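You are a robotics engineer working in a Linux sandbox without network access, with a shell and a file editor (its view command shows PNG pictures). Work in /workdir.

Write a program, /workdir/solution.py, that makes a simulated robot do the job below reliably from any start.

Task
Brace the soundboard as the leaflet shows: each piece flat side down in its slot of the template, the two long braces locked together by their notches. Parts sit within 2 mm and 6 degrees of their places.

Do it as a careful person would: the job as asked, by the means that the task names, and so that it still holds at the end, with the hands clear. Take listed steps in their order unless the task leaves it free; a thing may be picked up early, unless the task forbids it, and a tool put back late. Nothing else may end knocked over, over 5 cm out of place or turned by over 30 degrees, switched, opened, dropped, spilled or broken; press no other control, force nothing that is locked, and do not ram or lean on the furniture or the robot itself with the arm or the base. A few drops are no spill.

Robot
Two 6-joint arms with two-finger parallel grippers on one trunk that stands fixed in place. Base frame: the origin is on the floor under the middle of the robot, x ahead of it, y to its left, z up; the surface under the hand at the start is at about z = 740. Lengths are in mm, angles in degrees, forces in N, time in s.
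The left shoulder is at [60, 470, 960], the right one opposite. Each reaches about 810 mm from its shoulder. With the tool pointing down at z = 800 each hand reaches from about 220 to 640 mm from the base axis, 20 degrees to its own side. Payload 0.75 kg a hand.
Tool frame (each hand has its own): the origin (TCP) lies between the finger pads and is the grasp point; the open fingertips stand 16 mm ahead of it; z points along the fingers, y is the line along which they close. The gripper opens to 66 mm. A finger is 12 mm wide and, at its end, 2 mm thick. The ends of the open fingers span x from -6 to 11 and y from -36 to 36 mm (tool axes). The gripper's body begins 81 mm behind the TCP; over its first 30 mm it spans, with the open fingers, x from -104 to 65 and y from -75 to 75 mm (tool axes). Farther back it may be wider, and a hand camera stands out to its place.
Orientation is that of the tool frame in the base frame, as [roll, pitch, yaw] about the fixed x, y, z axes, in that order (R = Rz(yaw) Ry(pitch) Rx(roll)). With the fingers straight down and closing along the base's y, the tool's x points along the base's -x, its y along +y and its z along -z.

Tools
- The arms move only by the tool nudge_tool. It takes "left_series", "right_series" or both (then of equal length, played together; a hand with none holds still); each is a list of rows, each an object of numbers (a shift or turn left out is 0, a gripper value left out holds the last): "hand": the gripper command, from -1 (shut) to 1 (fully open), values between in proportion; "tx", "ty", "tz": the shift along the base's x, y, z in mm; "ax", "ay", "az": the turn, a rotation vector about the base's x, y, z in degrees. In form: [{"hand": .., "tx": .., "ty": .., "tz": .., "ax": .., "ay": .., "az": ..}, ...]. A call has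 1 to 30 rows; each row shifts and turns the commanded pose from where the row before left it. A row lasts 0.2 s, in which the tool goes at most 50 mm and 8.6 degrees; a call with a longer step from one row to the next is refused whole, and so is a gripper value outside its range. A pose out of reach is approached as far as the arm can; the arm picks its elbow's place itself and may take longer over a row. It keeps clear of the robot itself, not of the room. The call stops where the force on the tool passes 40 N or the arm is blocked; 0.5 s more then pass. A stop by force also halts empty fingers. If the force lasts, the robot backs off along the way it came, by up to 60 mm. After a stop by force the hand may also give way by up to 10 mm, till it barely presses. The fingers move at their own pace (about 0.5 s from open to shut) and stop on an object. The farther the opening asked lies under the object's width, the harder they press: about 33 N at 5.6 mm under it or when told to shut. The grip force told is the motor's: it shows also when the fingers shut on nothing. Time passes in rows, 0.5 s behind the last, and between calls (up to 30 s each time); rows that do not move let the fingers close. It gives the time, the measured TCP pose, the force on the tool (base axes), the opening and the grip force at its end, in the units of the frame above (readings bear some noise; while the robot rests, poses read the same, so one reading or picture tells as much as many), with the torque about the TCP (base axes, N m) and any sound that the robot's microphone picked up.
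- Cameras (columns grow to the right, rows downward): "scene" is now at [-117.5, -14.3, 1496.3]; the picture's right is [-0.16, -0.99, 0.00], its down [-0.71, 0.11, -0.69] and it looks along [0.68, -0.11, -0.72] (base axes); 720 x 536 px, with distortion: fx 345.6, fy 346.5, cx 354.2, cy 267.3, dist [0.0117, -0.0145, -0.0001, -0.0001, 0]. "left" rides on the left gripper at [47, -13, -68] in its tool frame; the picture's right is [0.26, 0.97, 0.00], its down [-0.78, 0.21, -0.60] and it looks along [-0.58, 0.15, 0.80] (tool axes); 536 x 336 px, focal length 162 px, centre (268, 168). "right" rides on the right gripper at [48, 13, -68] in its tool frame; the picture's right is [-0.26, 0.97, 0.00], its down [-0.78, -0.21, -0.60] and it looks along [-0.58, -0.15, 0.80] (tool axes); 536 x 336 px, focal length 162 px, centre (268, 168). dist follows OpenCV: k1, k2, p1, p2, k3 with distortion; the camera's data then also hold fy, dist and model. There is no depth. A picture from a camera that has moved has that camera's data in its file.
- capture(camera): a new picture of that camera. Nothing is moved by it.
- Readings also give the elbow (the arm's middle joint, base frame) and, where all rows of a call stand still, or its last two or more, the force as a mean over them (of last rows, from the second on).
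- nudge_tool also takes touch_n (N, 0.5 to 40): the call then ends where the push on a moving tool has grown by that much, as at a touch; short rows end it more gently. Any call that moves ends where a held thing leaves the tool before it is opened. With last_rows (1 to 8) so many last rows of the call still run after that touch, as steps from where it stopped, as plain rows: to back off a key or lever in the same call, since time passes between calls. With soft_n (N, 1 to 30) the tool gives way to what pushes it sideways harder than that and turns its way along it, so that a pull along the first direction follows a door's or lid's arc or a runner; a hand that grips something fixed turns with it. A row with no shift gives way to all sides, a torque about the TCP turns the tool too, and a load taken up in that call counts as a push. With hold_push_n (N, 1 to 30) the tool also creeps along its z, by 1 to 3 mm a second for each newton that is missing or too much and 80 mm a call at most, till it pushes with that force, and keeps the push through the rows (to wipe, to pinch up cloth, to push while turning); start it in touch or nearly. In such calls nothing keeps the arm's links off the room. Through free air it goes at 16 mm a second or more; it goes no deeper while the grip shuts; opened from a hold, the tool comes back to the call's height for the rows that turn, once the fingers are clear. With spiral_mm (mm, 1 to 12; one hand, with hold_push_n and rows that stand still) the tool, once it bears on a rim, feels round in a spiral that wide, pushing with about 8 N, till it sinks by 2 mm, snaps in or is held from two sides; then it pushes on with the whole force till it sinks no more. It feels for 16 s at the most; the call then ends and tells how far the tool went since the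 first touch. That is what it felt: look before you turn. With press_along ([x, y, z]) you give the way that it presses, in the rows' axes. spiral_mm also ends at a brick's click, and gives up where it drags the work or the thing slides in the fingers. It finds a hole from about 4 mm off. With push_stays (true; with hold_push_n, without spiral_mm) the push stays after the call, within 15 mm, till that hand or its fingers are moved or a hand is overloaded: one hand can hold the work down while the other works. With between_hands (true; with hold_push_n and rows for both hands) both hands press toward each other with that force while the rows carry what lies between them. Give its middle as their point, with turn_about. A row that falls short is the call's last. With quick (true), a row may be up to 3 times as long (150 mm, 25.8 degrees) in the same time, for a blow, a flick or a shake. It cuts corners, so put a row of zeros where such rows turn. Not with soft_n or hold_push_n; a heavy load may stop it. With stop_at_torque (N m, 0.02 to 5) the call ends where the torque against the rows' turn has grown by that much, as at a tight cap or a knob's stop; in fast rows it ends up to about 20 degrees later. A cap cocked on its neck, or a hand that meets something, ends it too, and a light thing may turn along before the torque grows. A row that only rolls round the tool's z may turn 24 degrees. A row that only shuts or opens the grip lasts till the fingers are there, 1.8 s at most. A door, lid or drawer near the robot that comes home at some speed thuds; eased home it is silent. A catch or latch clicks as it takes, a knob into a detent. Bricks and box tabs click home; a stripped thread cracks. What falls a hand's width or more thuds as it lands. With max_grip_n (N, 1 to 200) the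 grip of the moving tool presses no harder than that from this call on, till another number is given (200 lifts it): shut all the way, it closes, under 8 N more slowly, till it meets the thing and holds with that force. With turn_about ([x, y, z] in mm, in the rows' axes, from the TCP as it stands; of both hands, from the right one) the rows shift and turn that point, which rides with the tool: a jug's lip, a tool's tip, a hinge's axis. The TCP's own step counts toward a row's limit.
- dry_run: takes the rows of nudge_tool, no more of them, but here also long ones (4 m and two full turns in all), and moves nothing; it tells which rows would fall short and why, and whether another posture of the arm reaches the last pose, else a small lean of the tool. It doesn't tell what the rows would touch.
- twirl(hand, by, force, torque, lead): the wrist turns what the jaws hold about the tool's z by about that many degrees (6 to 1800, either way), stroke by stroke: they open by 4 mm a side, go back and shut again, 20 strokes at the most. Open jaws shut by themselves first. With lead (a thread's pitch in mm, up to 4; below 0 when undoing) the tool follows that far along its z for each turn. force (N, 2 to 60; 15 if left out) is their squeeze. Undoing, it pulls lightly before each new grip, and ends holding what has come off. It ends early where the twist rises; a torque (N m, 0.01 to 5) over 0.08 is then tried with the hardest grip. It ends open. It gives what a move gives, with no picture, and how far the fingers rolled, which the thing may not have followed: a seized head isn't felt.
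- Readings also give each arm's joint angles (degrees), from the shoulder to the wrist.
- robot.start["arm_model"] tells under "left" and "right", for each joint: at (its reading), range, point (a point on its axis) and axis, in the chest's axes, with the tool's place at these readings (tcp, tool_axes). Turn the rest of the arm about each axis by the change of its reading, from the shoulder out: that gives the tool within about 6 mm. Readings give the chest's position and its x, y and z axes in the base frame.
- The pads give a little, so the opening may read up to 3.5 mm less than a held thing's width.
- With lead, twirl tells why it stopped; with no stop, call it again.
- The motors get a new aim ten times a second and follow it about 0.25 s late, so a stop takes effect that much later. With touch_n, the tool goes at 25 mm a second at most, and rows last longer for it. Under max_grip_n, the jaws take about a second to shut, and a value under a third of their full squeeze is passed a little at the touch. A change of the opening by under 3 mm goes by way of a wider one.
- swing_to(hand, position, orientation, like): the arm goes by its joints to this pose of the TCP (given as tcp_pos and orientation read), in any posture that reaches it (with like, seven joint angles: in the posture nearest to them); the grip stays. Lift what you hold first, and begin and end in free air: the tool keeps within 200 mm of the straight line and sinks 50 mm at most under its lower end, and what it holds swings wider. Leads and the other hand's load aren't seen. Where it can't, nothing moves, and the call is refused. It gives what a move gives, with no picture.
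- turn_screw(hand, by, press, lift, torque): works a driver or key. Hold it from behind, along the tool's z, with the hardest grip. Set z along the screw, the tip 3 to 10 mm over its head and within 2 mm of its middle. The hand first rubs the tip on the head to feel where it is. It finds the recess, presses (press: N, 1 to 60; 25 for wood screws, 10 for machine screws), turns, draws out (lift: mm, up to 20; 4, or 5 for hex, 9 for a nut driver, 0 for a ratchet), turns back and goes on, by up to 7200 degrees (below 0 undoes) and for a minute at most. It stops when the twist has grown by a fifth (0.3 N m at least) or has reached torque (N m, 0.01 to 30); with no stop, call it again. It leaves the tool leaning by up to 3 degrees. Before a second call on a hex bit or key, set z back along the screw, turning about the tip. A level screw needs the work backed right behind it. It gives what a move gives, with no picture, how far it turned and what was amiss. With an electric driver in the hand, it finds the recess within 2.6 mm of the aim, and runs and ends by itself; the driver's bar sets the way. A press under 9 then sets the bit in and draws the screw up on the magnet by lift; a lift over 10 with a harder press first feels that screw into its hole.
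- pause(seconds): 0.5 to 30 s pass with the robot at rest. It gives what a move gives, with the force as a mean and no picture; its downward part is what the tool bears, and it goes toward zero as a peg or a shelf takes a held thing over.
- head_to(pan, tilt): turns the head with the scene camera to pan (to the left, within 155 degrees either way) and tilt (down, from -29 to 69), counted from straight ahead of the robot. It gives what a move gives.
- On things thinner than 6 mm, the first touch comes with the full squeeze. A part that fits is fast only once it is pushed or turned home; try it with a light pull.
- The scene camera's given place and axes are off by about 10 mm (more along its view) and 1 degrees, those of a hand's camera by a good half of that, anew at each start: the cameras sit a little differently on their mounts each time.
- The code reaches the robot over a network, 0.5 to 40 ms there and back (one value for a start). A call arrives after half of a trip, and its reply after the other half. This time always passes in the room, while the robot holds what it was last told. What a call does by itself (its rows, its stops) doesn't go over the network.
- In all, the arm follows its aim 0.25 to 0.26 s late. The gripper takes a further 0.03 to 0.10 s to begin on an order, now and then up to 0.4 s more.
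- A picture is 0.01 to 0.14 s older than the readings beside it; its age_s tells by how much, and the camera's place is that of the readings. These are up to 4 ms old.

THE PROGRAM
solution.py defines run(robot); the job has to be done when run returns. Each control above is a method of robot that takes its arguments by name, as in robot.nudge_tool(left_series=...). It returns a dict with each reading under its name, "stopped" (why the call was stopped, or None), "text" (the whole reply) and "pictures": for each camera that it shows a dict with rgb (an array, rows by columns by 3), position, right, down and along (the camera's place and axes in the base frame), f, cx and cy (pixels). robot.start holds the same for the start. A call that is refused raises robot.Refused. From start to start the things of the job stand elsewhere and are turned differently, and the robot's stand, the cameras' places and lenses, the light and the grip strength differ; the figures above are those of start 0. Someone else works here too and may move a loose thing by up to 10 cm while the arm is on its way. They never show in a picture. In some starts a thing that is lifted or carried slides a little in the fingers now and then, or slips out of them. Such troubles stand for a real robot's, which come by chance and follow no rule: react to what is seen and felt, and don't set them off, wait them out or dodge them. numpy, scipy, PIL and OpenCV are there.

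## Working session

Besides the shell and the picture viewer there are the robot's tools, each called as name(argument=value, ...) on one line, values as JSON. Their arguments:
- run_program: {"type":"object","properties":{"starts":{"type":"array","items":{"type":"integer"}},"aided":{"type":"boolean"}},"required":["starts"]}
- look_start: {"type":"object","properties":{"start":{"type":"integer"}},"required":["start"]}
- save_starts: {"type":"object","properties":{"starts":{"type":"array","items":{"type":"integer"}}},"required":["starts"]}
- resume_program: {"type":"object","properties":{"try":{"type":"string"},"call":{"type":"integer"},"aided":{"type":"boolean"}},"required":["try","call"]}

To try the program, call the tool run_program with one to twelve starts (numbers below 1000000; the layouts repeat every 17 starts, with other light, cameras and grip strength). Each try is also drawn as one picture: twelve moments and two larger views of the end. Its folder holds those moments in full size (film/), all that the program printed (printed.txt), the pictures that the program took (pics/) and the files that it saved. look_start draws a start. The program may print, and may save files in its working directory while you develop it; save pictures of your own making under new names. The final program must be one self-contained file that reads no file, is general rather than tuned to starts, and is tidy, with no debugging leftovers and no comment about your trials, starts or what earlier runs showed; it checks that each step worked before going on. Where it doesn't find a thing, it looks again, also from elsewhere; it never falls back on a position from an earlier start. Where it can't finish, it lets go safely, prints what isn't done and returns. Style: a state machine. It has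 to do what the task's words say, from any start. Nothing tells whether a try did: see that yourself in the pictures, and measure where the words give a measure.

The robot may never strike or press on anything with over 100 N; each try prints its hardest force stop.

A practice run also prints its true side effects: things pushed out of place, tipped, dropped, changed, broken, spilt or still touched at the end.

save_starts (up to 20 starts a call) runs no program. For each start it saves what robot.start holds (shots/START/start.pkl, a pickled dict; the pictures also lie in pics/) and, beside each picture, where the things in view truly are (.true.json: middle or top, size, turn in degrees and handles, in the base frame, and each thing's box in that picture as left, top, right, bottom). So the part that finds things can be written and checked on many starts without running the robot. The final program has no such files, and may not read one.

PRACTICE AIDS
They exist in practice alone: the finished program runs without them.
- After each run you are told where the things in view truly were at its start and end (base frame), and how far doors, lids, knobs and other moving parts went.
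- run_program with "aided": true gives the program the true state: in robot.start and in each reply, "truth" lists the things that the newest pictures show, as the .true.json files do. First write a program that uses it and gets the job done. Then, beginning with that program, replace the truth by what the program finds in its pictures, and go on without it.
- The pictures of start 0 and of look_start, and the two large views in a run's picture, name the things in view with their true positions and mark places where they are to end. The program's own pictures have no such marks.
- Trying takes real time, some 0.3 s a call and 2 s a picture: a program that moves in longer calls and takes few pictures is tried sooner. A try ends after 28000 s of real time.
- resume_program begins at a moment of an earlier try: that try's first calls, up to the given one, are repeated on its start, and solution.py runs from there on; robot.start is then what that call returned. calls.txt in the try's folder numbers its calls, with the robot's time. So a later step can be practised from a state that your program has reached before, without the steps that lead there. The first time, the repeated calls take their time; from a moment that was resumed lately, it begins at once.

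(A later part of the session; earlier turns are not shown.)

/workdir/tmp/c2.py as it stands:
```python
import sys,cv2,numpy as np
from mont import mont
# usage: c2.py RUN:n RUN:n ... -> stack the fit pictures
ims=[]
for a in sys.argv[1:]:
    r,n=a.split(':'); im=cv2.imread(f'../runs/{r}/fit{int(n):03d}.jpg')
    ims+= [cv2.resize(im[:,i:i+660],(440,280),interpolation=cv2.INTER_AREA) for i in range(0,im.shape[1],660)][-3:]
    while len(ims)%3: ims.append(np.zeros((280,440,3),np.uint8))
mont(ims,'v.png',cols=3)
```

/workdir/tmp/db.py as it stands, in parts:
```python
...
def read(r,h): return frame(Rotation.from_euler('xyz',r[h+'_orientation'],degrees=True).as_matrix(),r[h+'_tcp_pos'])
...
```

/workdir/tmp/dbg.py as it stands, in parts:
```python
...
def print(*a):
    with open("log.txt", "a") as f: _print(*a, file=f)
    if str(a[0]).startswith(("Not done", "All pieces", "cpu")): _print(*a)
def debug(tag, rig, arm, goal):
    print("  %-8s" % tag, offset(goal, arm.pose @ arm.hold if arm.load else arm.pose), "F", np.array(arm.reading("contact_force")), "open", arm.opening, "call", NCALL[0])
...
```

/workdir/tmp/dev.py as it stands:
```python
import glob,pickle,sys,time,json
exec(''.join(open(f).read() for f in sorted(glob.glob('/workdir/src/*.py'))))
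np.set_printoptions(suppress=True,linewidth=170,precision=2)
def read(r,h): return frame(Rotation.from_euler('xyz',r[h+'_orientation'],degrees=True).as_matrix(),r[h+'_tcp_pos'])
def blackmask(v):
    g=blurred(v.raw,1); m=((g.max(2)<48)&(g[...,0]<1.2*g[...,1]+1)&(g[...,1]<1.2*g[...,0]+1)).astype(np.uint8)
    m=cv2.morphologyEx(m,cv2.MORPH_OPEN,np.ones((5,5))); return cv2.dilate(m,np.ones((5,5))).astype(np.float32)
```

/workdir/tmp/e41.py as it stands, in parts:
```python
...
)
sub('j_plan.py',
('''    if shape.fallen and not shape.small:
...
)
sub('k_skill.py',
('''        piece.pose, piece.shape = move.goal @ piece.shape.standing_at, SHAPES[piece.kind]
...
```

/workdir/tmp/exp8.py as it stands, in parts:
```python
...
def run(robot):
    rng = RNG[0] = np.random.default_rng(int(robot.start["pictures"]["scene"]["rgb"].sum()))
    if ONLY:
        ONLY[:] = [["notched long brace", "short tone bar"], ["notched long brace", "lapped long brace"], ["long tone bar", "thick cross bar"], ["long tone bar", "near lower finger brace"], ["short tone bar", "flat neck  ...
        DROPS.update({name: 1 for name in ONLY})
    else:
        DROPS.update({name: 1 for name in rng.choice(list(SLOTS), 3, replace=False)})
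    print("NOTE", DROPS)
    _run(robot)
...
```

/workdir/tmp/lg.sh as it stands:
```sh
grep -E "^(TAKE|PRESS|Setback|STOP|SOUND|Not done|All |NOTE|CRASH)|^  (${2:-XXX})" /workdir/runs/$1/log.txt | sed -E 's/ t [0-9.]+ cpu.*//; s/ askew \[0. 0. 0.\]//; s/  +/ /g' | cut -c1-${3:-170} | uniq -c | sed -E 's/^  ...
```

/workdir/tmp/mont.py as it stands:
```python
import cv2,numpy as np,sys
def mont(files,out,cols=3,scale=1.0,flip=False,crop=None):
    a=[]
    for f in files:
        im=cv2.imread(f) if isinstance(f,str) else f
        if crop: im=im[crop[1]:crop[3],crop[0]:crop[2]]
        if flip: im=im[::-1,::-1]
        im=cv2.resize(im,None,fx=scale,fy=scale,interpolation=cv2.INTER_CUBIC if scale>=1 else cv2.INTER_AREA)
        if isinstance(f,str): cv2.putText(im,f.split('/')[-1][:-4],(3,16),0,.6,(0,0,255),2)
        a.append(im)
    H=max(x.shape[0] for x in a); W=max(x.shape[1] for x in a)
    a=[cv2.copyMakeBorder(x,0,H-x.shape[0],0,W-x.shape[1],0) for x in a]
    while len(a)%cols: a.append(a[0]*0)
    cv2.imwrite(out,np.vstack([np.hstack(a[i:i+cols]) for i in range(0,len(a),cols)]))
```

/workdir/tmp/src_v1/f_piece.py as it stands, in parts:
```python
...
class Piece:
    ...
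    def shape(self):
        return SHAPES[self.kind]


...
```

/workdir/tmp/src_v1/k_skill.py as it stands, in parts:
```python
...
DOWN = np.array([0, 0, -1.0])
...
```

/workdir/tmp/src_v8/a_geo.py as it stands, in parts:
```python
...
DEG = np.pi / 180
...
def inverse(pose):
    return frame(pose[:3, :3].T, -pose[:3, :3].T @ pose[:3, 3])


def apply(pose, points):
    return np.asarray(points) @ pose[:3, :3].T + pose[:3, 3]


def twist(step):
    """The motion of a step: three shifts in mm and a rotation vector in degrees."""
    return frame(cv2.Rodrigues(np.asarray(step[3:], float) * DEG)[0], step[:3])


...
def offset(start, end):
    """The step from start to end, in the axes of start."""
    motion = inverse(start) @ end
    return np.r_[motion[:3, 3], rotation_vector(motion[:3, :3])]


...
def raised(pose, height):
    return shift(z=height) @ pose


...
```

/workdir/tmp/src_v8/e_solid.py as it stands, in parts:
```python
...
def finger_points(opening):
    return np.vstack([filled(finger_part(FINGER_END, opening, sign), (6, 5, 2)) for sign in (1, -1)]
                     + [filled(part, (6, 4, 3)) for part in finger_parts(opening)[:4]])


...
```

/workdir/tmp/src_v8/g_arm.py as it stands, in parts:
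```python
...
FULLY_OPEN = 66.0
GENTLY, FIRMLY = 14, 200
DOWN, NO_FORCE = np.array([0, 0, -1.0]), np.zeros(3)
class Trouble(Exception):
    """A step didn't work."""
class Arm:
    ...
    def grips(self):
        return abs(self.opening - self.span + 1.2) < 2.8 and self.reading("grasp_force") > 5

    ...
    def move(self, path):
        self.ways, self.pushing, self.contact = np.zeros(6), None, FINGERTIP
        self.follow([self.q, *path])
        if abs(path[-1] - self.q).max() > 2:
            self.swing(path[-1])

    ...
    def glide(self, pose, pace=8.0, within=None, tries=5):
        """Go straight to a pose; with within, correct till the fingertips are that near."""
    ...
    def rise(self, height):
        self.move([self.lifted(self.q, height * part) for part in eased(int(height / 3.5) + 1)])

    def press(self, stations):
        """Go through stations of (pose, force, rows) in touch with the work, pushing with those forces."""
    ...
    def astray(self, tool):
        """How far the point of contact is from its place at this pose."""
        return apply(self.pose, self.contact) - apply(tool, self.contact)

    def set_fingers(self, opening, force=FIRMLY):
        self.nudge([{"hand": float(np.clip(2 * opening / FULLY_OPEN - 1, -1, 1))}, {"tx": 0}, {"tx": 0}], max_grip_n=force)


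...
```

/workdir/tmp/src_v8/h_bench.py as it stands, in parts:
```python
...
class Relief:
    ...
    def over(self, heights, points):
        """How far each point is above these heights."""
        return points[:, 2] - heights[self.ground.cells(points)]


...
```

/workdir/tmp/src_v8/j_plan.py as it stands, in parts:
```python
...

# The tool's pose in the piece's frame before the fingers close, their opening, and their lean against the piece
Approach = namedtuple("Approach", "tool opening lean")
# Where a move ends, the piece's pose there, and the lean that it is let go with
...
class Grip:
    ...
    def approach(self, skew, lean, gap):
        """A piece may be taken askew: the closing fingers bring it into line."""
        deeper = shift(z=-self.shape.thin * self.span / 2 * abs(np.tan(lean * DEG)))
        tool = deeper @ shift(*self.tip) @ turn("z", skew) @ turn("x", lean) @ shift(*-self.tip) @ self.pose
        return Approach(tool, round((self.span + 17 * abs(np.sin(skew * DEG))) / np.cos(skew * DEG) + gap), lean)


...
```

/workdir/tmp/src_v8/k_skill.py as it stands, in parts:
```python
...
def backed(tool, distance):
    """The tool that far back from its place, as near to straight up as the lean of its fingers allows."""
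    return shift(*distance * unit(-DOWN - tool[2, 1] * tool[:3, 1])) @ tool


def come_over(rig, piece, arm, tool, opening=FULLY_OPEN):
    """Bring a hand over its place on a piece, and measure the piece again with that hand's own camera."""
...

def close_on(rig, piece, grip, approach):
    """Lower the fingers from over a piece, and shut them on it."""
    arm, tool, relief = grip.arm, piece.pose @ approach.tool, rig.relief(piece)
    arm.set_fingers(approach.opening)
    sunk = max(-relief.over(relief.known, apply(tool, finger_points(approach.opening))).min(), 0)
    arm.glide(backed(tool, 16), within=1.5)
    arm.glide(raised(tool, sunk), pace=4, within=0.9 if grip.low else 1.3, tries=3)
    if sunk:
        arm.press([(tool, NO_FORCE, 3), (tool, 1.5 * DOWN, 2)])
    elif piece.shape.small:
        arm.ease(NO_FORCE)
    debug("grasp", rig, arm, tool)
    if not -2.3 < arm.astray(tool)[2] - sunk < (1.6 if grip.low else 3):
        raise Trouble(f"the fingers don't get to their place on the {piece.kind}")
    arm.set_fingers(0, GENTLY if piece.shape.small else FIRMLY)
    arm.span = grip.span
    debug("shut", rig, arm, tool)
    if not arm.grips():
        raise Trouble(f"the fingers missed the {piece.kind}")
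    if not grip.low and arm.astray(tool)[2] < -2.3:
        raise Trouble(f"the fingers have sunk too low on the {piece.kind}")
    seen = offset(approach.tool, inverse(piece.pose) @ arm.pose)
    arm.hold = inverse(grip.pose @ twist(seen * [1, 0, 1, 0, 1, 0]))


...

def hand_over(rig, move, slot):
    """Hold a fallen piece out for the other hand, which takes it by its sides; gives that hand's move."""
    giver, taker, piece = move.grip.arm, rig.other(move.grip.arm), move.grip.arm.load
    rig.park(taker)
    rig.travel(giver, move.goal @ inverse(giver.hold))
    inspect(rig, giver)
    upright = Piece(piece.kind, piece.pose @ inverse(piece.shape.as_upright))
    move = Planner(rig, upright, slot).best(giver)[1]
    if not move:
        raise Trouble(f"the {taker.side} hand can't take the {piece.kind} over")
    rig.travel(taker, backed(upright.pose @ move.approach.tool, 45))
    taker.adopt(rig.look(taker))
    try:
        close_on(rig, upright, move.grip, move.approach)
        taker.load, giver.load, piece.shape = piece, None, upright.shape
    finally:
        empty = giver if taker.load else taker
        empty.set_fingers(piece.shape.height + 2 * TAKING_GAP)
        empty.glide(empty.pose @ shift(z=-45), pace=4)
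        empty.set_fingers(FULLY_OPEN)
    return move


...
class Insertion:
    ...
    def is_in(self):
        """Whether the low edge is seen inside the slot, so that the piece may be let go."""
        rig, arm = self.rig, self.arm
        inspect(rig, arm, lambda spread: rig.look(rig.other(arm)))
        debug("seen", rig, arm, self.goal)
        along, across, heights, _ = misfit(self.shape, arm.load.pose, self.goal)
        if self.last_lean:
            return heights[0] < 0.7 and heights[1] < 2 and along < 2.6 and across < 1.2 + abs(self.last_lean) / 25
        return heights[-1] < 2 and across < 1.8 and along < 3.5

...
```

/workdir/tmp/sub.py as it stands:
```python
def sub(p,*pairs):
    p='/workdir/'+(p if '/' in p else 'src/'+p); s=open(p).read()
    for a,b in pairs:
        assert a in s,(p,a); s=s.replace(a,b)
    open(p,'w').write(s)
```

```bash
cd /workdir; A="grasp|shut|firm|hover|landed|slid|flat|seen|opened|touch|drawn|down|CHECK|fit"; bash tmp/lg.sh 027_start201 "$A" 150 | grep -A16 "call 494"; echo; bash tmp/lg.sh 027_start189 "$A" 150 | grep -A8 "TAKE long tone bar" | head -24; echo; bash tmp/lg.sh 027_start193 "$A" 150 | grep -B6 -A1 "isn't where"; bash tmp/lg.sh 027_start193 XX 170| head -5; echo; bash tmp/lg.sh 027_start197 "$A" 150 | sed -E 's/sd \[[^]]*\]//' | head -24
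```

```text
TAKE finger brace [ 588.9 -384.3 739.9] yaw 31 tilt 0 right along 0 heading 0 pitch 10 h 6.4 open 20 -> near lower finger brace lean 0.0 call 494
 fit083 finger brace [-0.01 -0.13 -0.03 -0.43 0.03 -0.04] sd [0.8 0.77 0.57 0.66 0.29 0.23] hits [58, 58] [58, 58] share 1.00 strain 1 [0, 0]
 grasp [ 1.41 -0.68 -0.05 0.2 0.44 -0.22] F [-5.4 -0.7 1.7] open 20.0 call 501
 shut [ 1.55 -0.16 0.01 0.01 0.44 -0.21] F [-6.9 -0.7 2.2] open 5.8 call 502
 firm [ 1.29 -0.1 16.28 0. -0.22 0.16] F [ 1.6 0.6 -2.5] open 5.8 call 504
 fit084 finger brace [-1.64 0.02 0.31 0.04 -0.44 -0.05] sd [0.76 0.26 1.19 0.76 2.65 0.46] hits [14] [17] share 0.82 strain 1 [1]
 fit085 finger brace [-1.49 -0.04 -0.07 0.08 -0.26 -0.04] sd [0.72 0.24 0.91 0.75 2.36 0.45] hits [14, 15] [17, 15] share 0.91 strain 1 [1, 0]
 hover [ -3.01 -1.27 7.51 -13.45 4.05 -0.56] F [-8.8 -9.7 1.8] open 5.8 call 509
 landed [ -3.24 -1.18 1.6 -13.44 4.05 -0.59] F [-3.4 -5. 6.9] open 5.8 call 510
 slid 9.0 [ -3.42 -0.94 1.71 -13.41 3.9 -0.92] F [ 0.4 -14.9 7.5] open 5.8 call 517
 slid 7.5 [ -0.54 -0.8 1.1 -13.12 3.29 -0.88] F [ 0.3 -4.8 8.3] open 5.8 call 523
 flat [-0.21 -0.1 -1.66 0.17 0.12 -0.11] F [ 1.4 2.3 12.1] open 5.8 call 524
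 fit086 finger brace [ 1.47 0.38 0.08 -0.15 -0.44 -0.22] sd [0.77 0.26 1.19 0.75 2.63 0.46] hits [14] [17] share 0.82 strain 2 [1]
 fit087 finger brace [ 1.46 0.38 0.08 -0.17 -0.41 -0.22] sd [0.76 0.26 1.16 0.75 2.47 0.46] hits [14, 4] [17, 4] share 0.86 strain 2 [1, 0]
 seen [ 1.65 0.19 -1.56 -0.05 -0.38 -0.29] F [ 1.4 2.3 12.1] open 5.8 call 526
 opened [ 1.53 -0.33 -1.89 -0.14 -0.28 -0.29] F [-5.3 -5.7 3.2] open 12.3 call 528
 fit088 finger brace [ 0.55 0.43 0.38 -1.78 1.19 0.03] sd [0.53 0.22 0.91 1.04 0.79 0.22] hits [30, 58] [30, 58] share 1.00 strain 1 [0, 1]

TAKE long tone bar [488.2 280.5 740. ] yaw 2 tilt 0 left along -12 heading 0 pitch 10 h 6.4 open 21 -> long tone bar lean 0 call 213
 fit029 long tone bar [-0.47 -0.13 0.01 -0.12 0.08 -0.01] sd [1.54 1.1 0.57 0.57 0.29 0.28] hits [153, 0] [153, 168] share 0.48 strain 0 [0, 0]
Setback: the long tone bar isn't where it should be
 fit030 long tone bar [-3.51 -1.57 0.22 -0.29 0.1 -0.2 ] sd [1.61 1.06 0.58 0.58 0.29 0.29] hits [153] [153] share 1.00 strain 2 [0]
TAKE long tone bar [425.7 305.3 740.2] yaw 2 tilt 0 left along 0 heading 0 pitch -12 h 6.5 open 21 -> long tone bar lean 0 call 223
 fit031 long tone bar [-0.69 -0.26 0.1 0.05 -0.02 -0.09] sd [1.25 0.77 0.56 0.48 0.26 0.19] hits [151, 172] [151, 172] share 1.00 strain 1 [0, 0]
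 grasp [-0.58 0.16 -0.71 -0.25 0.2 0.19] F [-5. 1.5 1.8] open 20.9 call 228
 shut [-1.85 -0.94 -0.63 -0.01 -0.2 0.11] F [-0.8 0.6 2.2] open 6.9 call 229
 fit032 long tone bar [ 0. 0.08 -0.07 -0.09 -0.19 0.12] sd [3. 0.24 1.16 0.74 1.48 0.26] hits [49] [49] share 1.00 strain 0 [1]
 fit033 long tone bar [ 1.67 0.26 -2. -0.47 0.17 0.13] sd [0.26 0.18 0.26 0.69 0.17 0.14] hits [51, 125] [51, 125] share 1.00 strain 5 [1, 1]
 hover [ 2.86 1.64 7.71 11.53 -0.93 -0.23] F [-7.5 6.7 2. ] open 6.9 call 238
 landed [ 2.7 1.33 2.95 11.34 -0.81 -0.13] F [-4.7 3.6 8.5] open 6.9 call 239
 slid 7.5 [ 2.43 0.37 2.72 11.23 -0.97 -0.48] F [ 0.6 -11.3 7.2] open 6.9 call 245

 down [ 0.85 -1.69 -0.43 -0.38 0.02 -0.07] F [2.9 2.9 4.2] open 30.8 call 64
 opened [ 0.51 0.08 -0.81 -0.1 0.31 0.09] F [-8.4 -8.5 5. ] open 37.1 call 66
 fit006 bridge plate [-8.08 -1.19 0.01 -2.54 0.01 -0.34] sd [0.24 0.16 0.28 1.07 0.41 0.23] hits [16, 4, 7] [82, 95, 87] share 0.10 strain 5 [1, 1, 1]
 fit007 bridge plate [ 0.83 -0. 0.36 0.17 0.86 0.85] sd [0.61 0.62 0.37 0.74 1.51 3.16] hits [0, 2, 8] [0, 100, 109] share 0.05 strain 0 [1, 1, 1]
 fit008 bridge plate [ 2.66 1.38 -3.28 -15.23 -7.15 4.41] sd [0.2 0.16 0.16 0.51 0.26 0.37] hits [14, 7, 12] [30, 110, 116] share 0.13 strain 8 [1, 1,
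 fit009 bridge plate [ 9.01 -0.84 -0.09 -2.86 4.24 6.23] sd [0.35 0.13 0.1 0.45 0.14 0.16] hits [59, 31, 60] [116, 106, 116] share 0.44 strain 16 [1, 
Setback: the bridge plate isn't where it should be
 fit010 bridge plate [-0.09 0.55 0.47 2.27 -0.27 -0.16] sd [0.06 0.11 0.1 0.26 0.11 0.11] hits [108, 92, 107] [108, 93, 107] share 1.00 strain 6 [1, 1
TAKE bridge plate [ 538.5 -357. 749.7] yaw 36 tilt 12 right along -30 heading 0 pitch 28 h 3.5 open 45 -> STOP [464. 64. 758.] lean 0 call 48
Setback: the bridge plate isn't where it should be
TAKE bridge plate [564.8 63.9 757.9] yaw 66 tilt 0 right along -30 heading 0 pitch 41 h 4.5 open 45 -> STOP [435. 144. 758.] lean 0 call 90
TAKE bridge plate [436.7 146.4 757.9] yaw 45 tilt 0 left along 10 heading 0 pitch 10 h 2.1 open 45 -> bridge plate lean 0 call 125
TAKE notched long brace [526.8 284.8 740.6] yaw 1 tilt 0 left along -20 heading 0 pitch 20 h 7.2 open 21 -> notched long brace lean 0 call 173

Setback: the bridge plate isn't where it should be
 fit001 bridge plate [ 2.77 -2.38 -3.8 -9.56 0.69 -0.61]  hits [43, 56, 47] [116, 93, 98] share 0.48 strain 7 [0, 1, 
 fit002 bridge plate [ 0.19 -0.12 0.67 0.33 -2.22 1.2 ]  hits [37, 51, 46] [109, 110, 110] share 0.41 strain 11 [0, 1
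 fit003 bridge plate [ 3.23 -0.42 7.14 1.88 -4.83 -0.55]  hits [74, 28, 69] [116, 116, 116] share 0.49 strain 17 [0, 
 fit004 bridge plate [ 0.49 -6.67 3.87 7.41 3.43 2.38]  hits [2, 43, 40] [106, 100, 102] share 0.28 strain 8 [0, 1, 0
Setback: the bridge plate isn't where it should be
 fit005 bridge plate [-0.47 0.2 0.52 0.6 -0.49 0.6 ]  hits [105, 36, 100] [112, 39, 100] share 0.96 strain 4 [0, 1, 0
 fit006 bridge plate [-0.27 0.26 0.61 0.77 -0.54 0.52]  hits [105, 36, 100] [112, 39, 100] share 0.96 strain 4 [0, 1,
 fit007 bridge plate [ 0.39 0.87 1.57 3.55 -0.98 0.75]  hits [106, 37, 100] [112, 39, 100] share 0.97 strain 4 [0, 1,
 fit008 bridge plate [-0.58 0.83 0.18 -1.8 -2.17 1.34]  hits [23, 17, 61] [91, 90, 90] share 0.37 strain 4 [0, 1, 0]
TAKE bridge plate [ 419.1 -360.9 752.3] yaw 145 tilt 47 right along 0 heading 0 pitch 10 h 2.2 open 17 askew [-10. 0. 2.] -> STOP [ 451. -142. 758.] l
 fit009 bridge plate [-0.21 -0.01 -0.08 0.25 0.3 -0.13]  hits [104, 31, 100, 66] [112, 33, 100, 68] share 0.96 strain
 grasp [-0.42 -0.33 -0.09 -0.06 -0.17 -0.02] F [-1.3 1. 3.6] open 16.6 call 85
 shut [-0.85 -0.23 0.04 -0.1 -0.34 -0.27] F [-1.5 0.7 4.9] open 4.0 call 86
 down [-0.05 -4.72 10.97 55.21 -0.01 0.26] F [-2.4 -4.2 3.3] open 3.6 call 94
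 opened [-0.24 -4.82 10.72 54.98 0.18 0.25] F [ 0.1 -0.7 0.7] open 9.0 call 96
 fit010 bridge plate [-0.01 -0.23 0.04 0.77 -0.13 -0.4 ]  hits [116, 115, 116] [116, 115, 116] share 1.00 strain 1 [
 fit011 bridge plate [-0.13 -0.34 0.05 0.44 -0.25 0.21]  hits [116, 115, 116] [116, 115, 116] share 1.00 strain 1 [1
 fit012 bridge plate [-0.05 -0.32 -0.13 -0.49 -0.2 0.29]  hits [116, 115, 116] [116, 115, 116] share 1.00 strain 1 [
 fit013 bridge plate [ 0.22 4.45 -5.65 36.2 0.87 0.14]  hits [116, 115, 116] [116, 115, 116] share 1.00 strain 24 [1
TAKE bridge plate [ 452. -143.3 757.8] yaw 45 tilt 0 right along 10 heading 0 pitch 10 h 2.1 open 45 -> bridge plate lean 0 call 110
 fit014 bridge plate [ 0.01 -0.03 -0.01 -0.02 -0.01 -0.02]  hits [116, 115, 116, 115] [116, 115, 116, 116] share 1.00
 grasp [-0.17 0.18 -0.95 -0.04 -0.02 -0.16] F [ 4.3 4.7 -3. ] open 44.6 call 121
 shut [ 0.28 0.18 -0.83 -0.04 -0.02 -0.16] F [3.2 3.1 0.2] open 30.9 call 122
```

```bash
cd /workdir; A="grasp|shut|firm|hover|landed|slid|flat|seen|opened|touch|drawn|down|CHECK|fit"; bash tmp/lg.sh 027_start201 "$A" 250 | sed -E 's/sd \[[^]]*\]//' | grep -A18 "call 528" | cut -c1-180; echo;  bash tmp/lg.sh 027_start201 "grasp|shut|hover|landed|slid|flat|seen|opened|CHECK|touch|drawn" 150 | sed -n '/call 283/,/call 494/p' | sed -E 's/ open.*//'
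```

```text
 opened [ 1.53 -0.33 -1.89 -0.14 -0.28 -0.29] F [-5.3 -5.7 3.2] open 12.3 call 528
 fit088 finger brace [ 0.55 0.43 0.38 -1.78 1.19 0.03]  hits [30, 58] [30, 58] share 1.00 strain 1 [0, 1]
 CHECK finger brace side 0.6 [-0.18 0.03 0.73 0.94] blur 1.14 share 1.00 2 [ 0.55 0.43 0.38 -1.78 1.19 0.03]
 fit089 finger brace [ 0.82 0.3 -0.14 -2.01 0.54 0.13]  hits [30, 58, 57] [30, 58, 58] share 0.99 strain 3 [0, 1, 1]
 CHECK finger brace side 0.8 [-0.47 -0.23 -0.06 0.19] blur 0.33 share 0.99 3 [ 0.82 0.3 -0.14 -2.01 0.54 0.13]
 fit090 finger brace [0. 0. 0. 0. 0. 0.]  hits [0] [58] share 0.00 strain 0 [0]
Setback: the finger brace isn't where it should be
 fit091 finger brace [ 2.5 -1.33 -0.15 0.61 -0.02 2.22]  hits [40] [58] share 0.69 strain 7 [0]
 fit092 finger brace [-0.25 0.44 1.44 -1.62 3.04 0.23]  hits [32, 19, 33] [58, 58, 58] share 0.48 strain 5 [0, 0, 0]
 fit093 finger brace [-0.27 0.7 1.52 1.4 2.51 0.18]  hits [34, 18, 31] [58, 58, 58] share 0.48 strain 5 [0, 0, 0]
 fit094 finger brace [-0.31 0.15 1.45 -4.47 2.91 0.38]  hits [33, 18, 33] [58, 58, 58] share 0.48 strain 5 [0, 0, 0]
 fit095 finger brace [ 0.04 0.46 0.87 3.65 1.68 -0.17]  hits [42, 14, 34] [58, 58, 58] share 0.52 strain 6 [0, 0, 0]
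 fit096 finger brace FALLEN [-0.1 -0.08 -0. -3.69 -0.31 1.15]  hits [58, 58, 58] [58, 58, 58] share 1.00 strain 1 [0, 0, 0]
 fit097 finger brace FALLEN [ 0.21 -1.43 0.36 -14.81 -0.99 0.24]  hits [58, 58, 58] [58, 58, 58] share 1.00 strain 4 [0, 0, 0]
 fit098 finger brace FALLEN [ 0.51 -0.84 -0.28 -1.36 1.77 -1. ]  hits [26, 16, 10] [58, 58, 58] share 0.30 strain 2 [0, 0, 0]
 fit099 finger brace FALLEN [ 0.57 -1.98 -0.05 -10.4 3.06 -0.98]  hits [20, 14, 12] [58, 58, 58] share 0.26 strain 4 [0, 0, 0]
 fit100 finger brace FALLEN [ 0.22 0.85 -0.02 10.09 0.43 0.26]  hits [37, 35, 36] [58, 58, 58] share 0.62 strain 3 [0, 0, 0]
 fit101 finger brace FALLEN [ 0.33 0.17 -0.43 5.94 -0.38 0.35]  hits [37, 34, 34] [58, 58, 58] share 0.60 strain 1 [0, 0, 0]
 fit102 finger brace FALLEN [ 0.3 -0.56 -0.66 2.09 -0.28 0.4 ]  hits [37, 33, 34] [58, 58, 58] share 0.60 strain 1 [0, 0, 0]

TAKE finger brace [ 621.7 -344.2 740. ] yaw 171 tilt 0 right along 0 heading 180 pitch 10 h 6.4
 grasp [-0.66 -0.24 1.2 0.05 -0.3 -0.15] F [ 1.1 -0.3 0.9]
 shut [ 0.64 0.22 2.01 -0.04 0.1 -0.06] F [-1.8 -0.4 0.4]
 hover [ 2.44 -1.28 8.81 -29.18 -3.73 0.9 ] F [12.2 9.6 -3.6]
 landed [ 3.22 -1.22 2.06 -28.9 -3.97 1. ] F [-3.9 -3.1 5.7]
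 slid 3.5 [ 3.59 0.17 2.31 -28.41 -4.02 1.04] F [3.6 3.4 6.5]
 slid 2.5 [ -0.45 -0.68 2.4 -28.4 -3.82 1.11] F [-10.1 -4.2 4.7]
 flat [ -1.17 -0.66 2.59 -28.9 0.07 -0.2 ] F [4.7 3.6 9.1]
 seen [ -2.01 -0.8 3.53 -28.68 -0.11 -0.19] F [4.7 3.6 9.1]
Setback: the finger brace didn't go in
 hover [ 3.18 -1.56 9.04 -29.03 -3.92 0.96] F [-8.4 -6.6 2.4]
 landed [ 2.71 -2.41 5.15 -29.12 -3.74 1.12] F [-9.2 -7.4 6.2]
 slid 9.0 [ 2.59 -0.96 4.95 -28.52 -3.78 1.06] F [2.5 3. 8.6]
 slid 11.0 [ 1.46 -1.62 5.25 -29.11 -3.6 1.44] F [-1.2 15.3 7.6]
 flat [ -0.08 -0.62 5.49 -29.03 0.16 0.06] F [ 2.7 2.1 13.4]
 seen [ -0.69 -0.31 5.92 -28.96 0.78 -0.01] F [ 2.7 2.1 13.4]
Setback: the finger brace didn't go in
 hover [ 3.08 -1.63 8.68 -29.11 -3.9 1.04] F [ 8. 6.2 -3.8]
 landed [ 3.24 -3.87 5.74 -29.4 -3.68 1.02] F [-9.8 -6.3 6.4]
 slid 7.5 [ 3.32 -0.82 5.38 -28.52 -3.98 0.69] F [ 7.3 6.4 11.1]
 slid 9.0 [ 0.84 -3.22 4.44 -29.09 -3.48 1.47] F [-7.5 8. 7.3]
 flat [ -0.81 -2.5 3.83 -29.07 0.22 -0.06] F [6.4 5.5 8.8]
 seen [ -1.02 -3.68 3.35 -29.13 1.05 -0.22] F [6.4 5.5 8.8]
Setback: the finger brace didn't go in
 hover [ -2.88 -1.25 9.32 -28.87 3.9 -1.31] F [-10.9 -8.2 1.9]
 landed [ -2.02 -3.6 5.11 -29.3 3.67 -1.03] F [-9.3 -7. 6.8]
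 slid 11.0 [ -2.28 -2.12 5.11 -28.93 3.75 -0.55] F [5.9 6.2 5.4]
 slid 4.5 [ 0.32 -2.28 4.71 -29.01 3.42 -1.44] F [ 0.9 -5.8 5.8]
 flat [ 1.22 -2.97 3.66 -29.64 -0.09 0.41] F [8.8 9. 8. ]
 seen [ 0.63 -3.08 3.98 -29.7 1.16 -0.06] F [8.8 9. 8. ]
Setback: the finger brace didn't go in

TAKE finger brace [ 367.4 -146.1 739.9] yaw -91 tilt 0 right along 0 heading 180 pitch 0 h 5.5
 grasp [ 1.17 0.63 -0.18 -0.09 0.26 0.1 ] F [-3.5 -3.1 1.4]
 shut [ 0.87 0.53 -0.08 -0.09 0.26 0.1 ] F [-1.3 -1.6 2.1]
 hover [ 1.88 1.88 8.75 29.04 -3.63 -0.78] F [-1. -0.2 2.2]
 landed [ 3.04 3.2 3.94 29.1 -3.9 -1.11] F [-11.6 -7.8 7.4]
 slid 7.5 [ 3.24 0.63 3.59 28.41 -3.87 -1.12] F [-1.4 -0.2 6.5]
 slid 4.5 [-0.7 0.78 3.38 28.4 -3.51 -1.41] F [-2.5 -7.1 6.8]
 flat [-2. 0.99 3.01 28.93 0.16 0.15] F [3.5 3.2 8.5]
 seen [-1.65 1.68 1.77 29.1 -0.73 -0.38] F [3.5 3.2 8.5]

 CHECK finger brace side 1.9 [-0.52 2.17 2.63 5.31] blur 0.62 share 1.00 2 [-0.55 0.57 2.4 26.69 -4.03 -1.7 ]
 CHECK finger brace side 1.8 [-0.39 2.4 2.81 5.6 ] blur 0.43 share 0.99 3 [-0.33 0.46 2.61 27.11 -4.19 -1.71]
 CHECK finger brace side 1.8 [-0.46 2.12 2.76 5.33] blur 0.39 share 0.97 4 [ 0.02 0.48 2.44 27.29 -3.87 -1.6 ]
Setback: the finger brace isn't seated
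PRESS finger brace right [ 8.8 0. 11. ] [ 0.02 0.48 2.44 27.29 -3.87 -1.6 ] call 454
 touch [-2.03 0.18 -0.02 -0.04 -0.21 0.17] F [-4.1 -2.4 5.5]
 slid 1.5 [-4.5 1.56 4.48 -0.05 -1.91 0.16] F [-2.7 -1.5 2.7]
 drawn [-4.69 1.76 4.83 0.09 -2.2 0.09] F [0.6 0.3 9.4]
 CHECK finger brace side 0.8 [-0.58 -0.52 -0.44 -0.38] blur 1.68 share 1.00 2 [-0.18 0.41 -0.48 -0.49 -0.18 -1.01]
 CHECK finger brace side 0.4 [-0.86 -0.84 -0.8 -0.78] blur 1.04 share 1.00 3 [ 0.13 0.03 -0.82 -0.51 -0.02 -1.01]
 CHECK finger brace side 0.9 [0.47 0.52 0.55 0.61] blur 0.60 share 0.99 4 [-0.46 -0.64 0.54 0.71 -0.08 -0.74]
 CHECK bridge plate side 0.3 [-0.25 -0.18 -0.18 -0.12] blur 0.28 share 1.00 6 [ 0.28 0.1 -0.18 0.12 0.04 -0.23]
 CHECK notched long brace side 0.6 [-0.65 -0.58 0.04 0.1 ] blur 0.39 share 0.99 6 [ 0.56 0.2 -0.27 -0.47 0.14 -0.1 ]
 CHECK lapped long brace side 0.8 [-0.34 -0.25 0.18 0.27] blur 0.38 share 0.95 6 [-0.77 0.13 -0.03 -0.64 0.1 0.1 ]
 CHECK long tone bar side 0.9 [-0.57 -0.48 -0.11 -0.02] blur 0.41 share 1.00 6 [ 0.31 0.71 -0.3 -0.61 0.13 -0.1 ]
 CHECK short tone bar side 1.1 [-0.3 -0.27 0.14 0.17] blur 0.48 share 1.00 6 [ 1.09 0.59 -0.06 0.17 -0.18 -0.05]
 CHECK finger brace side 1.6 [-1.08 -0.92 -0.43 -0.28] blur 0.76 share 0.99 6 [-0.23 1.36 -0.68 5.3 -0.22 -0.54]
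 CHECK finger brace side 0.9 [-0.86 -0.6 -0.53 -0.26] blur 0.57 share 0.97 7 [-0.5 0.73 -0.56 2.74 0.33 -0.36]
TAKE finger brace [ 588.9 -384.3 739.9] yaw 31 tilt 0 right along 0 heading 0 pitch 10 h 6.4
```

```bash
cd /workdir; bash tmp/lg.sh 027_start201 "grasp|shut|landed|flat|seen|CHECK" 190 | sed -n '/call 654/,/call 862/p' | sed -E 's/ F .*//' | head -32; echo; bash tmp/lg.sh 027_start202 "grasp|shut|landed|flat|seen|CHECK|fit" 230 | sed -n '/call 323/,/call 441/p' | sed -E 's/ F .*//; s/sd \[[^]]*\]//' | head -40; cd tmp; python c2.py 027_start201:90 027_start201:96
```

```text
TAKE finger brace [440.3 90.8 758.7] yaw 89 tilt 0 right along 0 heading 0 pitch 28 h 7.8 open 25 askew [ 7. 0. 13.] -> far upper finger brace lean -13.5 call 654
 grasp [-1.05 -0.15 -0.46 0.1 -0.3 0.15]
 shut [ 0.55 -0.48 0.03 0.2 0.19 -0.05]
 landed [ -1.89 -1.37 1.45 -14.02 3.7 -0.43]
 flat [ 0.8 -0.21 1.1 -13.65 -0.33 -0.11]
 seen [ 1.14 -0.1 1.77 -13.63 0.07 -0.3 ]
Setback: the finger brace didn't go in
 landed [ 3.75 -3.34 3.61 -14.17 -4.12 0.53]
 flat [ 0.01 -0.83 2.45 -13.55 0.18 -0. ]
 seen [ -0.46 -1.01 2.4 -13.29 0.05 0.09]
Setback: the finger brace didn't go in
 landed [ -3.12 -2.09 2.63 -13.88 3.86 -0.47]
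 flat [ 1.35 -1.25 2.77 -13.63 -0.43 -0.27]
 seen [ 1.35 -0.28 2.3 -13.97 2.27 -0.74]
Setback: the finger brace didn't go in
 landed [ 1.61 -1.63 1.62 -13.5 -3.91 0.27]
 flat [ -1.02 -0.42 1.09 -13.27 0.14 -0.09]
 seen [ -0.64 -0.01 2.68 -13.2 1.22 -0.21]
Setback: the finger brace didn't go in
TAKE finger brace [ 368.4 -146.3 739.8] yaw 90 tilt 0 right along 0 heading 0 pitch 10 h 6.4 open 20 -> far upper finger brace lean -13.5 call 800
 grasp [-0.49 0.12 0.56 0. -0.26 -0.07]
 shut [-0. 0.56 1.22 -0.02 -0.06 -0.16]
 landed [ -1.59 -2.69 2.94 -13.98 3.67 -0.46]
 flat [ -0.12 0.1 0.33 -13.49 -0.18 -0.14]
 seen [ 0.91 -0.26 0.82 -13.47 -0.05 -0.18]
 CHECK finger brace side 0.5 [0.4 0.52 0.69 0.81] blur 1.56 share 1.00 2 [0.52 0.17 0.6 1.03 0.38 0.05]
 CHECK finger brace side 0.6 [0.06 0.08 0.28 0.3 ] blur 0.37 share 0.96 3 [0.57 0.03 0.18 0.13 0.29 0.01]
 CHECK bridge plate side 0.4 [-0.27 -0.25 -0.24 -0.22] blur 0.31 share 1.00 6 [ 0.4 0.1 -0.25 0.04 -0.02 -0.16]
 CHECK notched long brace side 0.5 [-0.65 -0.64 -0.16 -0.15] blur 0.40 share 0.99 6 [ 0.5 0.37 -0.4 -0.07 0.1 -0.07]
 CHECK lapped long brace side 0.9 [-0.28 -0.17 0.1 0.21] blur 0.39 share 0.95 6 [-0.88 0.19 -0.04 -0.77 0.07 0.09]
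 CHECK long tone bar side 0.9 [-0.31 -0.25 -0.15 -0.09] blur 0.43 share 0.99 6 [ 0.22 0.75 -0.2 -0.44 0.05 -0.07]
 CHECK short tone bar side 1.1 [-0.18 -0.16 0. 0.03] blur 0.50 share 1.00 6 [ 1.1 0.61 -0.08 0.18 -0.08 -0.05]

TAKE finger brace [ 682.7 -311.7 739.9] yaw -3 tilt 0 right along 0 heading 0 pitch 20 h 7.2 open 20 -> far lower finger brace lean 29.0 call 323
 fit049 finger brace [ 0.24 0.04 -0.1 0.13 0. 0.06]  hits [58, 57] [58, 58] share 0.99 strain 1 [1, 0]
 grasp [ 0.42 -0.11 -0.01 0.13 0.28 -0.09]
 shut [ 1.64 0.23 0.76 -0.04 0.57 0.02]
 fit050 finger brace [-0.71 0.09 0.04 -0.09 -0.05 -0.03]  hits [11] [15] share 0.73 strain 0 [1]
 fit051 finger brace [ 0.01 -0.06 -0.72 -0.08 -1.32 0.03]  hits [11, 11] [15, 11] share 0.85 strain 2 [1, 1]
 landed [-2.91 1.32 2.99 29.13 3.83 0.77]
 flat [ 2.88 -0.26 1.04 28.92 -0.33 -0.35]
 fit052 finger brace [-1.24 0.12 0.24 -0.09 0.1 -0.07]  hits [9] [11] share 0.82 strain 2 [0]
 fit053 finger brace [ 0.07 0.13 -0.62 -0.11 -0.84 -0.07]  hits [9, 5] [13, 6] share 0.74 strain 1 [0, 1]
 seen [ 3.46 0.19 0.64 28.85 -1.15 -0.7 ]
Setback: the finger brace didn't go in
 fit054 finger brace [-2.5 0.08 -0.22 0.1 -1.08 -0.15]  hits [13] [17] share 0.76 strain 1 [1]
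 fit055 finger brace [ 0.14 -0.32 -0.93 0.07 -2.1 0.16]  hits [11, 5] [15, 9] share 0.67 strain 6 [1, 1]
 landed [ 2.07 2.55 2.83 29.07 -3.61 -0.94]
 flat [-5.31 1.01 0.5 28.79 0.48 0.28]
 fit056 finger brace [ 0.49 0.15 -0.22 -0.09 -0.14 -0.06]  hits [2] [3] share 0.20 strain 1 [0]
 fit057 finger brace [ 0.49 0.15 -0.22 -0.09 -0.14 -0.06]  hits [2, 0] [3, 0] share 0.20 strain 1 [0, 1]
Setback: the finger brace isn't where it should be
 fit058 finger brace [-0.47 0.02 0.18 -0.1 0.36 0.03]  hits [10] [14] share 0.71 strain 0 [1]
 fit059 finger brace [-2.67 0.12 -0.09 -0.04 -0.77 -0.09]  hits [11, 8] [16, 9] share 0.76 strain 1 [1, 1]
 landed [-3.3 1.82 2.76 28.91 3.98 1.22]
 flat [ 0.96 0.05 0.2 29.04 0.07 -0.24]
 fit060 finger brace [ 1.82 0.14 0.53 -0.11 0.86 -0.07]  hits [12] [15] share 0.80 strain 2 [0]
 fit061 finger brace [ 1.82 0.14 0.53 -0.12 0.83 -0.07]  hits [12, 0] [15, 0] share 0.80 strain 2 [0, 1]
 seen [ 2.92 -0.03 0.56 28.96 0.92 -0.14]
Setback: the finger brace didn't go in
 fit062 finger brace [-0.55 0.06 0.37 -0.05 0.18 -0.06]  hits [12] [15] share 0.80 strain 1 [1]
 fit063 finger brace [-0.61 -0.01 0.02 -0.07 -0.29 0. ]  hits [11, 8] [15, 10] share 0.76 strain 1 [1, 1]
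 landed [ 2.06 2.71 1.67 29.36 -3.5 -1.09]
 flat [ 1.11 1.66 0.74 29.4 0.09 0.04]
 fit064 finger brace [-0.82 0.09 0.15 0.01 -0.3 -0.1 ]  hits [7] [9] share 0.70 strain 1 [0]
 fit065 finger brace [-0.35 0.11 -0.2 0.01 -0.75 -0.11]  hits [8, 2] [10, 4] share 0.71 strain 1 [0, 1]
 seen [ 1.45 1.82 0.82 29.47 -0.63 -0.3 ]
Setback: the finger brace didn't go in
 fit066 finger brace [-0.16 -0.54 -0.49 0.18 0.1 0.37]  hits [58] [58] share 1.00 strain 1 [1]
TAKE finger brace [367.7 -81.3 739.5] yaw 90 tilt 0 right along 0 heading 0 pitch 10 h 6.4 open 20 -> far lower finger brace lean 29.0 call 441
```

View /workdir/tmp/v.png

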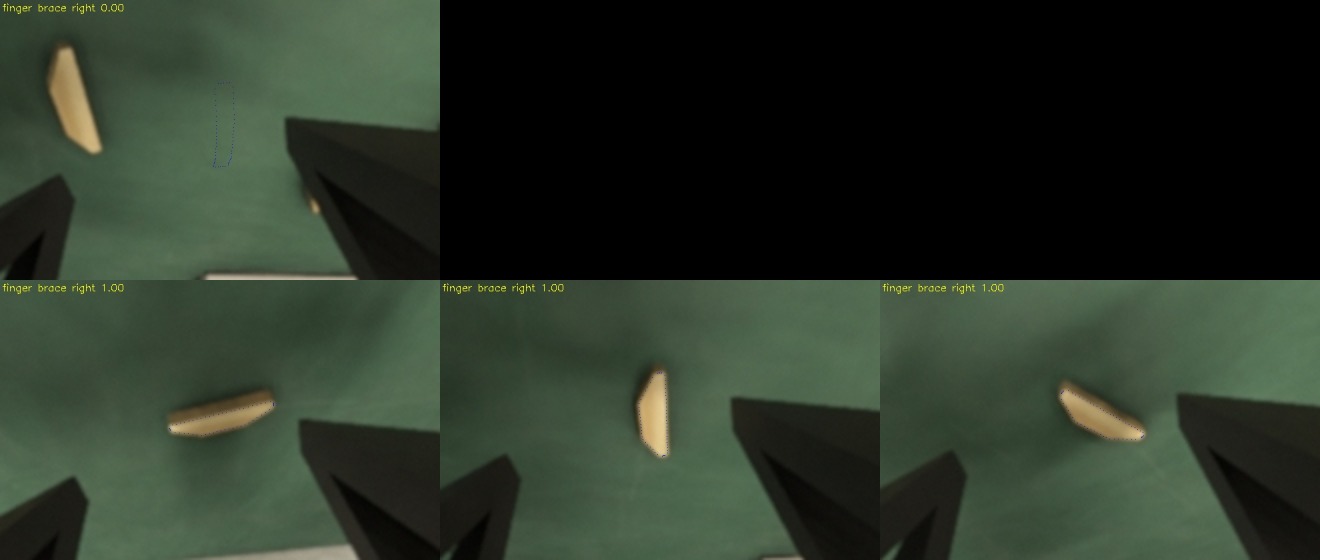

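```bash
cd /workdir; cat > tmp/t64.py <<'E'
import glob,re,sys,numpy as np
np.set_printoptions(precision=1,suppress=True,linewidth=200)
for pre in sys.argv[1:]:
    G={}
    for f in sorted(glob.glob('/workdir/runs/%s*/log.txt'%pre)):
        g=None
        for l in open(f):
            if l.startswith('TAKE'):
                z=float(re.findall(r'\[([^\]]*)\]',l)[0].split()[2]); k=('small' if 'finger' in l[:20] else 'other')+(' bench' if z<745 else ' up')
            if l.startswith('  grasp'): g=np.array(re.findall(r'\[([^\]]*)\]',l)[0].split(),float)
            if l.startswith('  shut') and g is not None:
                s=np.array(re.findall(r'\[([^\]]*)\]',l)[0].split(),float); G.setdefault(k,[]).append((g[2],s[2]-g[2],s[2]))
    for k,v in G.items():
        v=np.array(v); print(pre,k,len(v),'dz',np.percentile(v[:,1],[0,10,50,90,97,100]),'z',np.percentile(v[:,2],[0,10,50,90,97,100]))
E
python tmp/t64.py 025 026 027; bash tmp/lg.sh 025_start176 "grasp|shut" 170 | grep -B3 Setback | head -30
```

```text
025 small bench 13 dz [-2.1 -1.   0.1  0.5  0.7  0.9] z [-2.2 -0.7  0.3  1.   1.3  1.5]
025 small up 79 dz [-6.2 -1.5 -0.1  0.6  1.   1.3] z [-6.6 -1.9 -0.1  0.6  0.8  1.1]
026 small bench 12 dz [-3.1 -1.8 -0.7  1.7  2.1  2.3] z [-2.8 -1.5 -0.5  2.1  2.5  2.6]
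026 small up 84 dz [-2.5 -0.5  0.2  1.2  1.7  2.8] z [-3.8 -0.9  0.2  1.1  1.5  2.1]
027 other up 26 dz [-1.9 -0.6 -0.1  0.5  0.6  0.7] z [-2.3 -1.  -0.2  0.5  0.8  1.2]
027 other bench 90 dz [-1.7 -0.6  0.1  0.4  0.9  4.1] z [-1.9 -1.1 -0.2  0.9  1.4  3.7]
027 small bench 62 dz [-0.7  0.1  0.4  1.9  2.3  3.8] z [-0.7 -0.2  0.8  2.1  3.   3.5]
027 small up 5 dz [0.2 0.3 1.2 1.9 2.2 2.3] z [0.  0.3 1.2 3.4 3.8 4. ]
```

```bash
cd /workdir/tmp; python - <<'E'
from sub import sub
s=open('../src/k_skill.py').read()
a=s.index('def close_on'); b=s.index('def hand_over')
s=s[:a]+'''def close_on(rig, piece, grip, approach, higher=0.0):
    """Lower the fingers from over a piece, and shut them on it; again, where the hand sinks while they shut."""
    arm, tool, relief = grip.arm, raised(piece.pose @ approach.tool, higher), rig.relief(piece)
    sunk = max(-relief.over(relief.known, apply(tool, finger_points(approach.opening))).min(), 0)
    arm.span = grip.span
    for _ in range(3):
        arm.set_fingers(approach.opening)
        arm.glide(backed(tool, 16), within=1.5)
        arm.glide(raised(tool, sunk), pace=4, within=0.9 if grip.low else 1.3, tries=3)
        if sunk:
            arm.press([(tool, NO_FORCE, 3), (tool, 1.5 * DOWN, 2)])
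        debug("grasp", rig, arm, tool)
        if not -2.3 < arm.astray(tool)[2] - sunk < (1.6 if grip.low else 3):
            raise Trouble(f"the fingers don't get to their place on the {piece.kind}")
        arm.set_fingers(0, approach.force)
        debug("shut", rig, arm, tool)
        if not arm.grips():
            raise Trouble(f"the fingers missed the {piece.kind}")
        if grip.low or arm.astray(tool)[2] > -1.9:
            break
    seen = offset(approach.tool, inverse(piece.pose) @ arm.pose)
    arm.hold = inverse(grip.pose @ twist(seen * [1, 0, 1, 0, 1, 0]))


def take(rig, piece, move):
    """Pick a piece up; the more it is to lean in its slot, the higher the fingers hold it, to stay off the template."""
    grip, arm = move.grip, move.grip.arm
    come_over(rig, piece, arm, move.approach.tool, move.approach.opening if grip.by_ends else FULLY_OPEN)
    close_on(rig, piece, grip, move.approach, 0 if grip.low else abs(move.lean) / 27)
    arm.load, piece.shape = piece, piece.shape.plain
    arm.rise(15)
    if move.approach.force < FIRMLY:
        arm.set_fingers(0)


'''+s[b:]
open('../src/k_skill.py','w').write(s)
sub('k_skill.py',('heights[0] < 0.7 and heights[1] < 2 and along < 2.6','heights[0] < 1.6 and heights[1] < 2.3 and along < 3'))
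sub('j_plan.py',
('''# The tool's pose in the piece's frame before the fingers close, their opening, and their lean against the piece
Approach = namedtuple("Approach", "tool opening lean")''','''# The tool's pose in the piece's frame before the fingers shut, their opening, their lean against the piece, their force
Approach = namedtuple("Approach", "tool opening lean force")'''),
('''        return Approach(tool, round((self.span + 17 * abs(np.sin(skew * DEG))) / np.cos(skew * DEG) + gap), lean)
''','''        opening = round((self.span + 17 * abs(np.sin(skew * DEG))) / np.cos(skew * DEG) + gap)
        return Approach(tool, opening, lean, GENTLY if self.shape.small and (lean or self.low) else FIRMLY)
'''))
E
cd ..
bash tmp/lg.sh 027_start195 "grasp|shut|landed|slid|flat|seen|opened|CHECK" 190 | sed -n '/call 499/,+26p' | sed -E 's/ F .*//'
```

```text
TAKE finger brace [ 684.7 -249.7 739.8] yaw 27 tilt 0 right along 0 heading 0 pitch 35 h 8.4 open 20 -> far upper finger brace lean -13.5 call 499
 grasp [ 2.02 -0.62 0.53 0.19 0.32 -0.25]
 shut [ 2.28 -0.27 0.83 0.14 0.32 -0.17]
 landed [ -2.34 -3.75 2.79 -13.98 3.97 -0.57]
 slid 9.0 [ -1.84 -0.97 0.31 -13. 4.01 -0.6 ]
 slid 4.5 [ 0.05 -1.3 0.46 -13.21 3.71 -0.9 ]
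 flat [ 0.14 -1.27 0.8 -13.36 -0.23 -0.13]
 seen [ 0.78 -0.42 1.42 -13.42 -0.85 -0.27]
 opened [ 0.8 -3.68 3.56 -13.91 -0.97 -0.71]
 CHECK finger brace side 1.7 [-0.71 -0.67 3.22 3.27] blur 0.70 share 0.87 2 [ 0.94 -0.7 1.28 -34.22 -0.34 0.89]
 CHECK finger brace side 2.5 [-0.81 -0.72 3.75 3.84] blur 0.38 share 0.97 3 [ 0.8 -1.61 1.52 -40.64 0.09 0.09]
 CHECK finger brace side 2.7 [-0.77 -0.49 3.93 4.21] blur 0.30 share 1.00 4 [ 0.92 -1.79 1.72 -42.16 0.39 0.03]
Setback: the finger brace isn't seated
TAKE finger brace [ 600.7 -103.9 756.7] yaw 90 tilt 42 right along 0 heading 0 pitch 20 h 7.2 open 20 askew [-23. -0. 9.] -> far upper finger brace lean -13.5 call 550
 grasp [-1.35 -2.04 -0.09 0.2 -0.24 0.14]
 shut [-1.12 -0.77 1.17 -0.07 -0.03 -0.14]
 landed [ -2.59 -2.12 2.59 -13.62 3.7 -0.54]
 slid 2.5 [ -3.31 0.58 0.78 -13.15 4.03 -0.48]
 slid 9.0 [ -0.71 -0.27 0.17 -13.5 3.67 -0.93]
 flat [ -0.45 -0.33 -0.06 -13.25 -0.21 -0.09]
 seen [ 1.02 -0.27 0.9 -13.28 -0.58 0.06]
 opened [ 0.47 -2.02 3.1 -13.18 -0.67 -0.01]
 CHECK finger brace side 0.9 [-0.44 -0.38 -0.17 -0.1 ] blur 1.60 share 0.98 2 [ 0.87 -0.1 -0.27 0.52 0.36 0.06]
 CHECK finger brace side 0.7 [-0.45 -0.42 0.02 0.04] blur 0.33 share 0.97 3 [ 0.72 -0.1 -0.2 0.2 0.61 0.01]
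TAKE finger brace [ 756.5 -311.3 740. ] yaw 32 tilt 0 right along 0 heading 0 pitch 41 h 8.8 open 20 askew [ 8. -0. -7.] -> near upper finger brace lean 0.0 call 594
 grasp [-0.56 -0.78 -0.65 0.22 -0.22 0.05]
 shut [-0.3 0.02 -0.69 -0.06 -0.19 0.2 ]
```

```bash
cd /workdir; sed -i 's/rng.choice(list(SLOTS), 3, replace=False)/rng.choice(list(SLOTS), 2, replace=False)/; /^MOST_EFFORT = 12/d' tmp/exp8.py; cat src/*.py tmp/dbg.py tmp/exp8.py > solution.py; python -c "import solution"; cd tmp; python t18.py 3 | head; df -h /workdir | tail -1; du -sh ../runs
```

```text
start 3 [ 503. -101.] front -208
   bridge plate             r a-20 h180 p20 sk0 c9.4 lean-Q3 [96, 36, 36] 0.2s
   far lower finger brace   r a0 h0 p28 sk29 lean13 c4.5 0.5s
   far upper finger brace   r a0 h180 p10 sk14 c2.4 0.5s
/dev/vda        252G  6.5G   75G   8% /
5.0G	../runs
```

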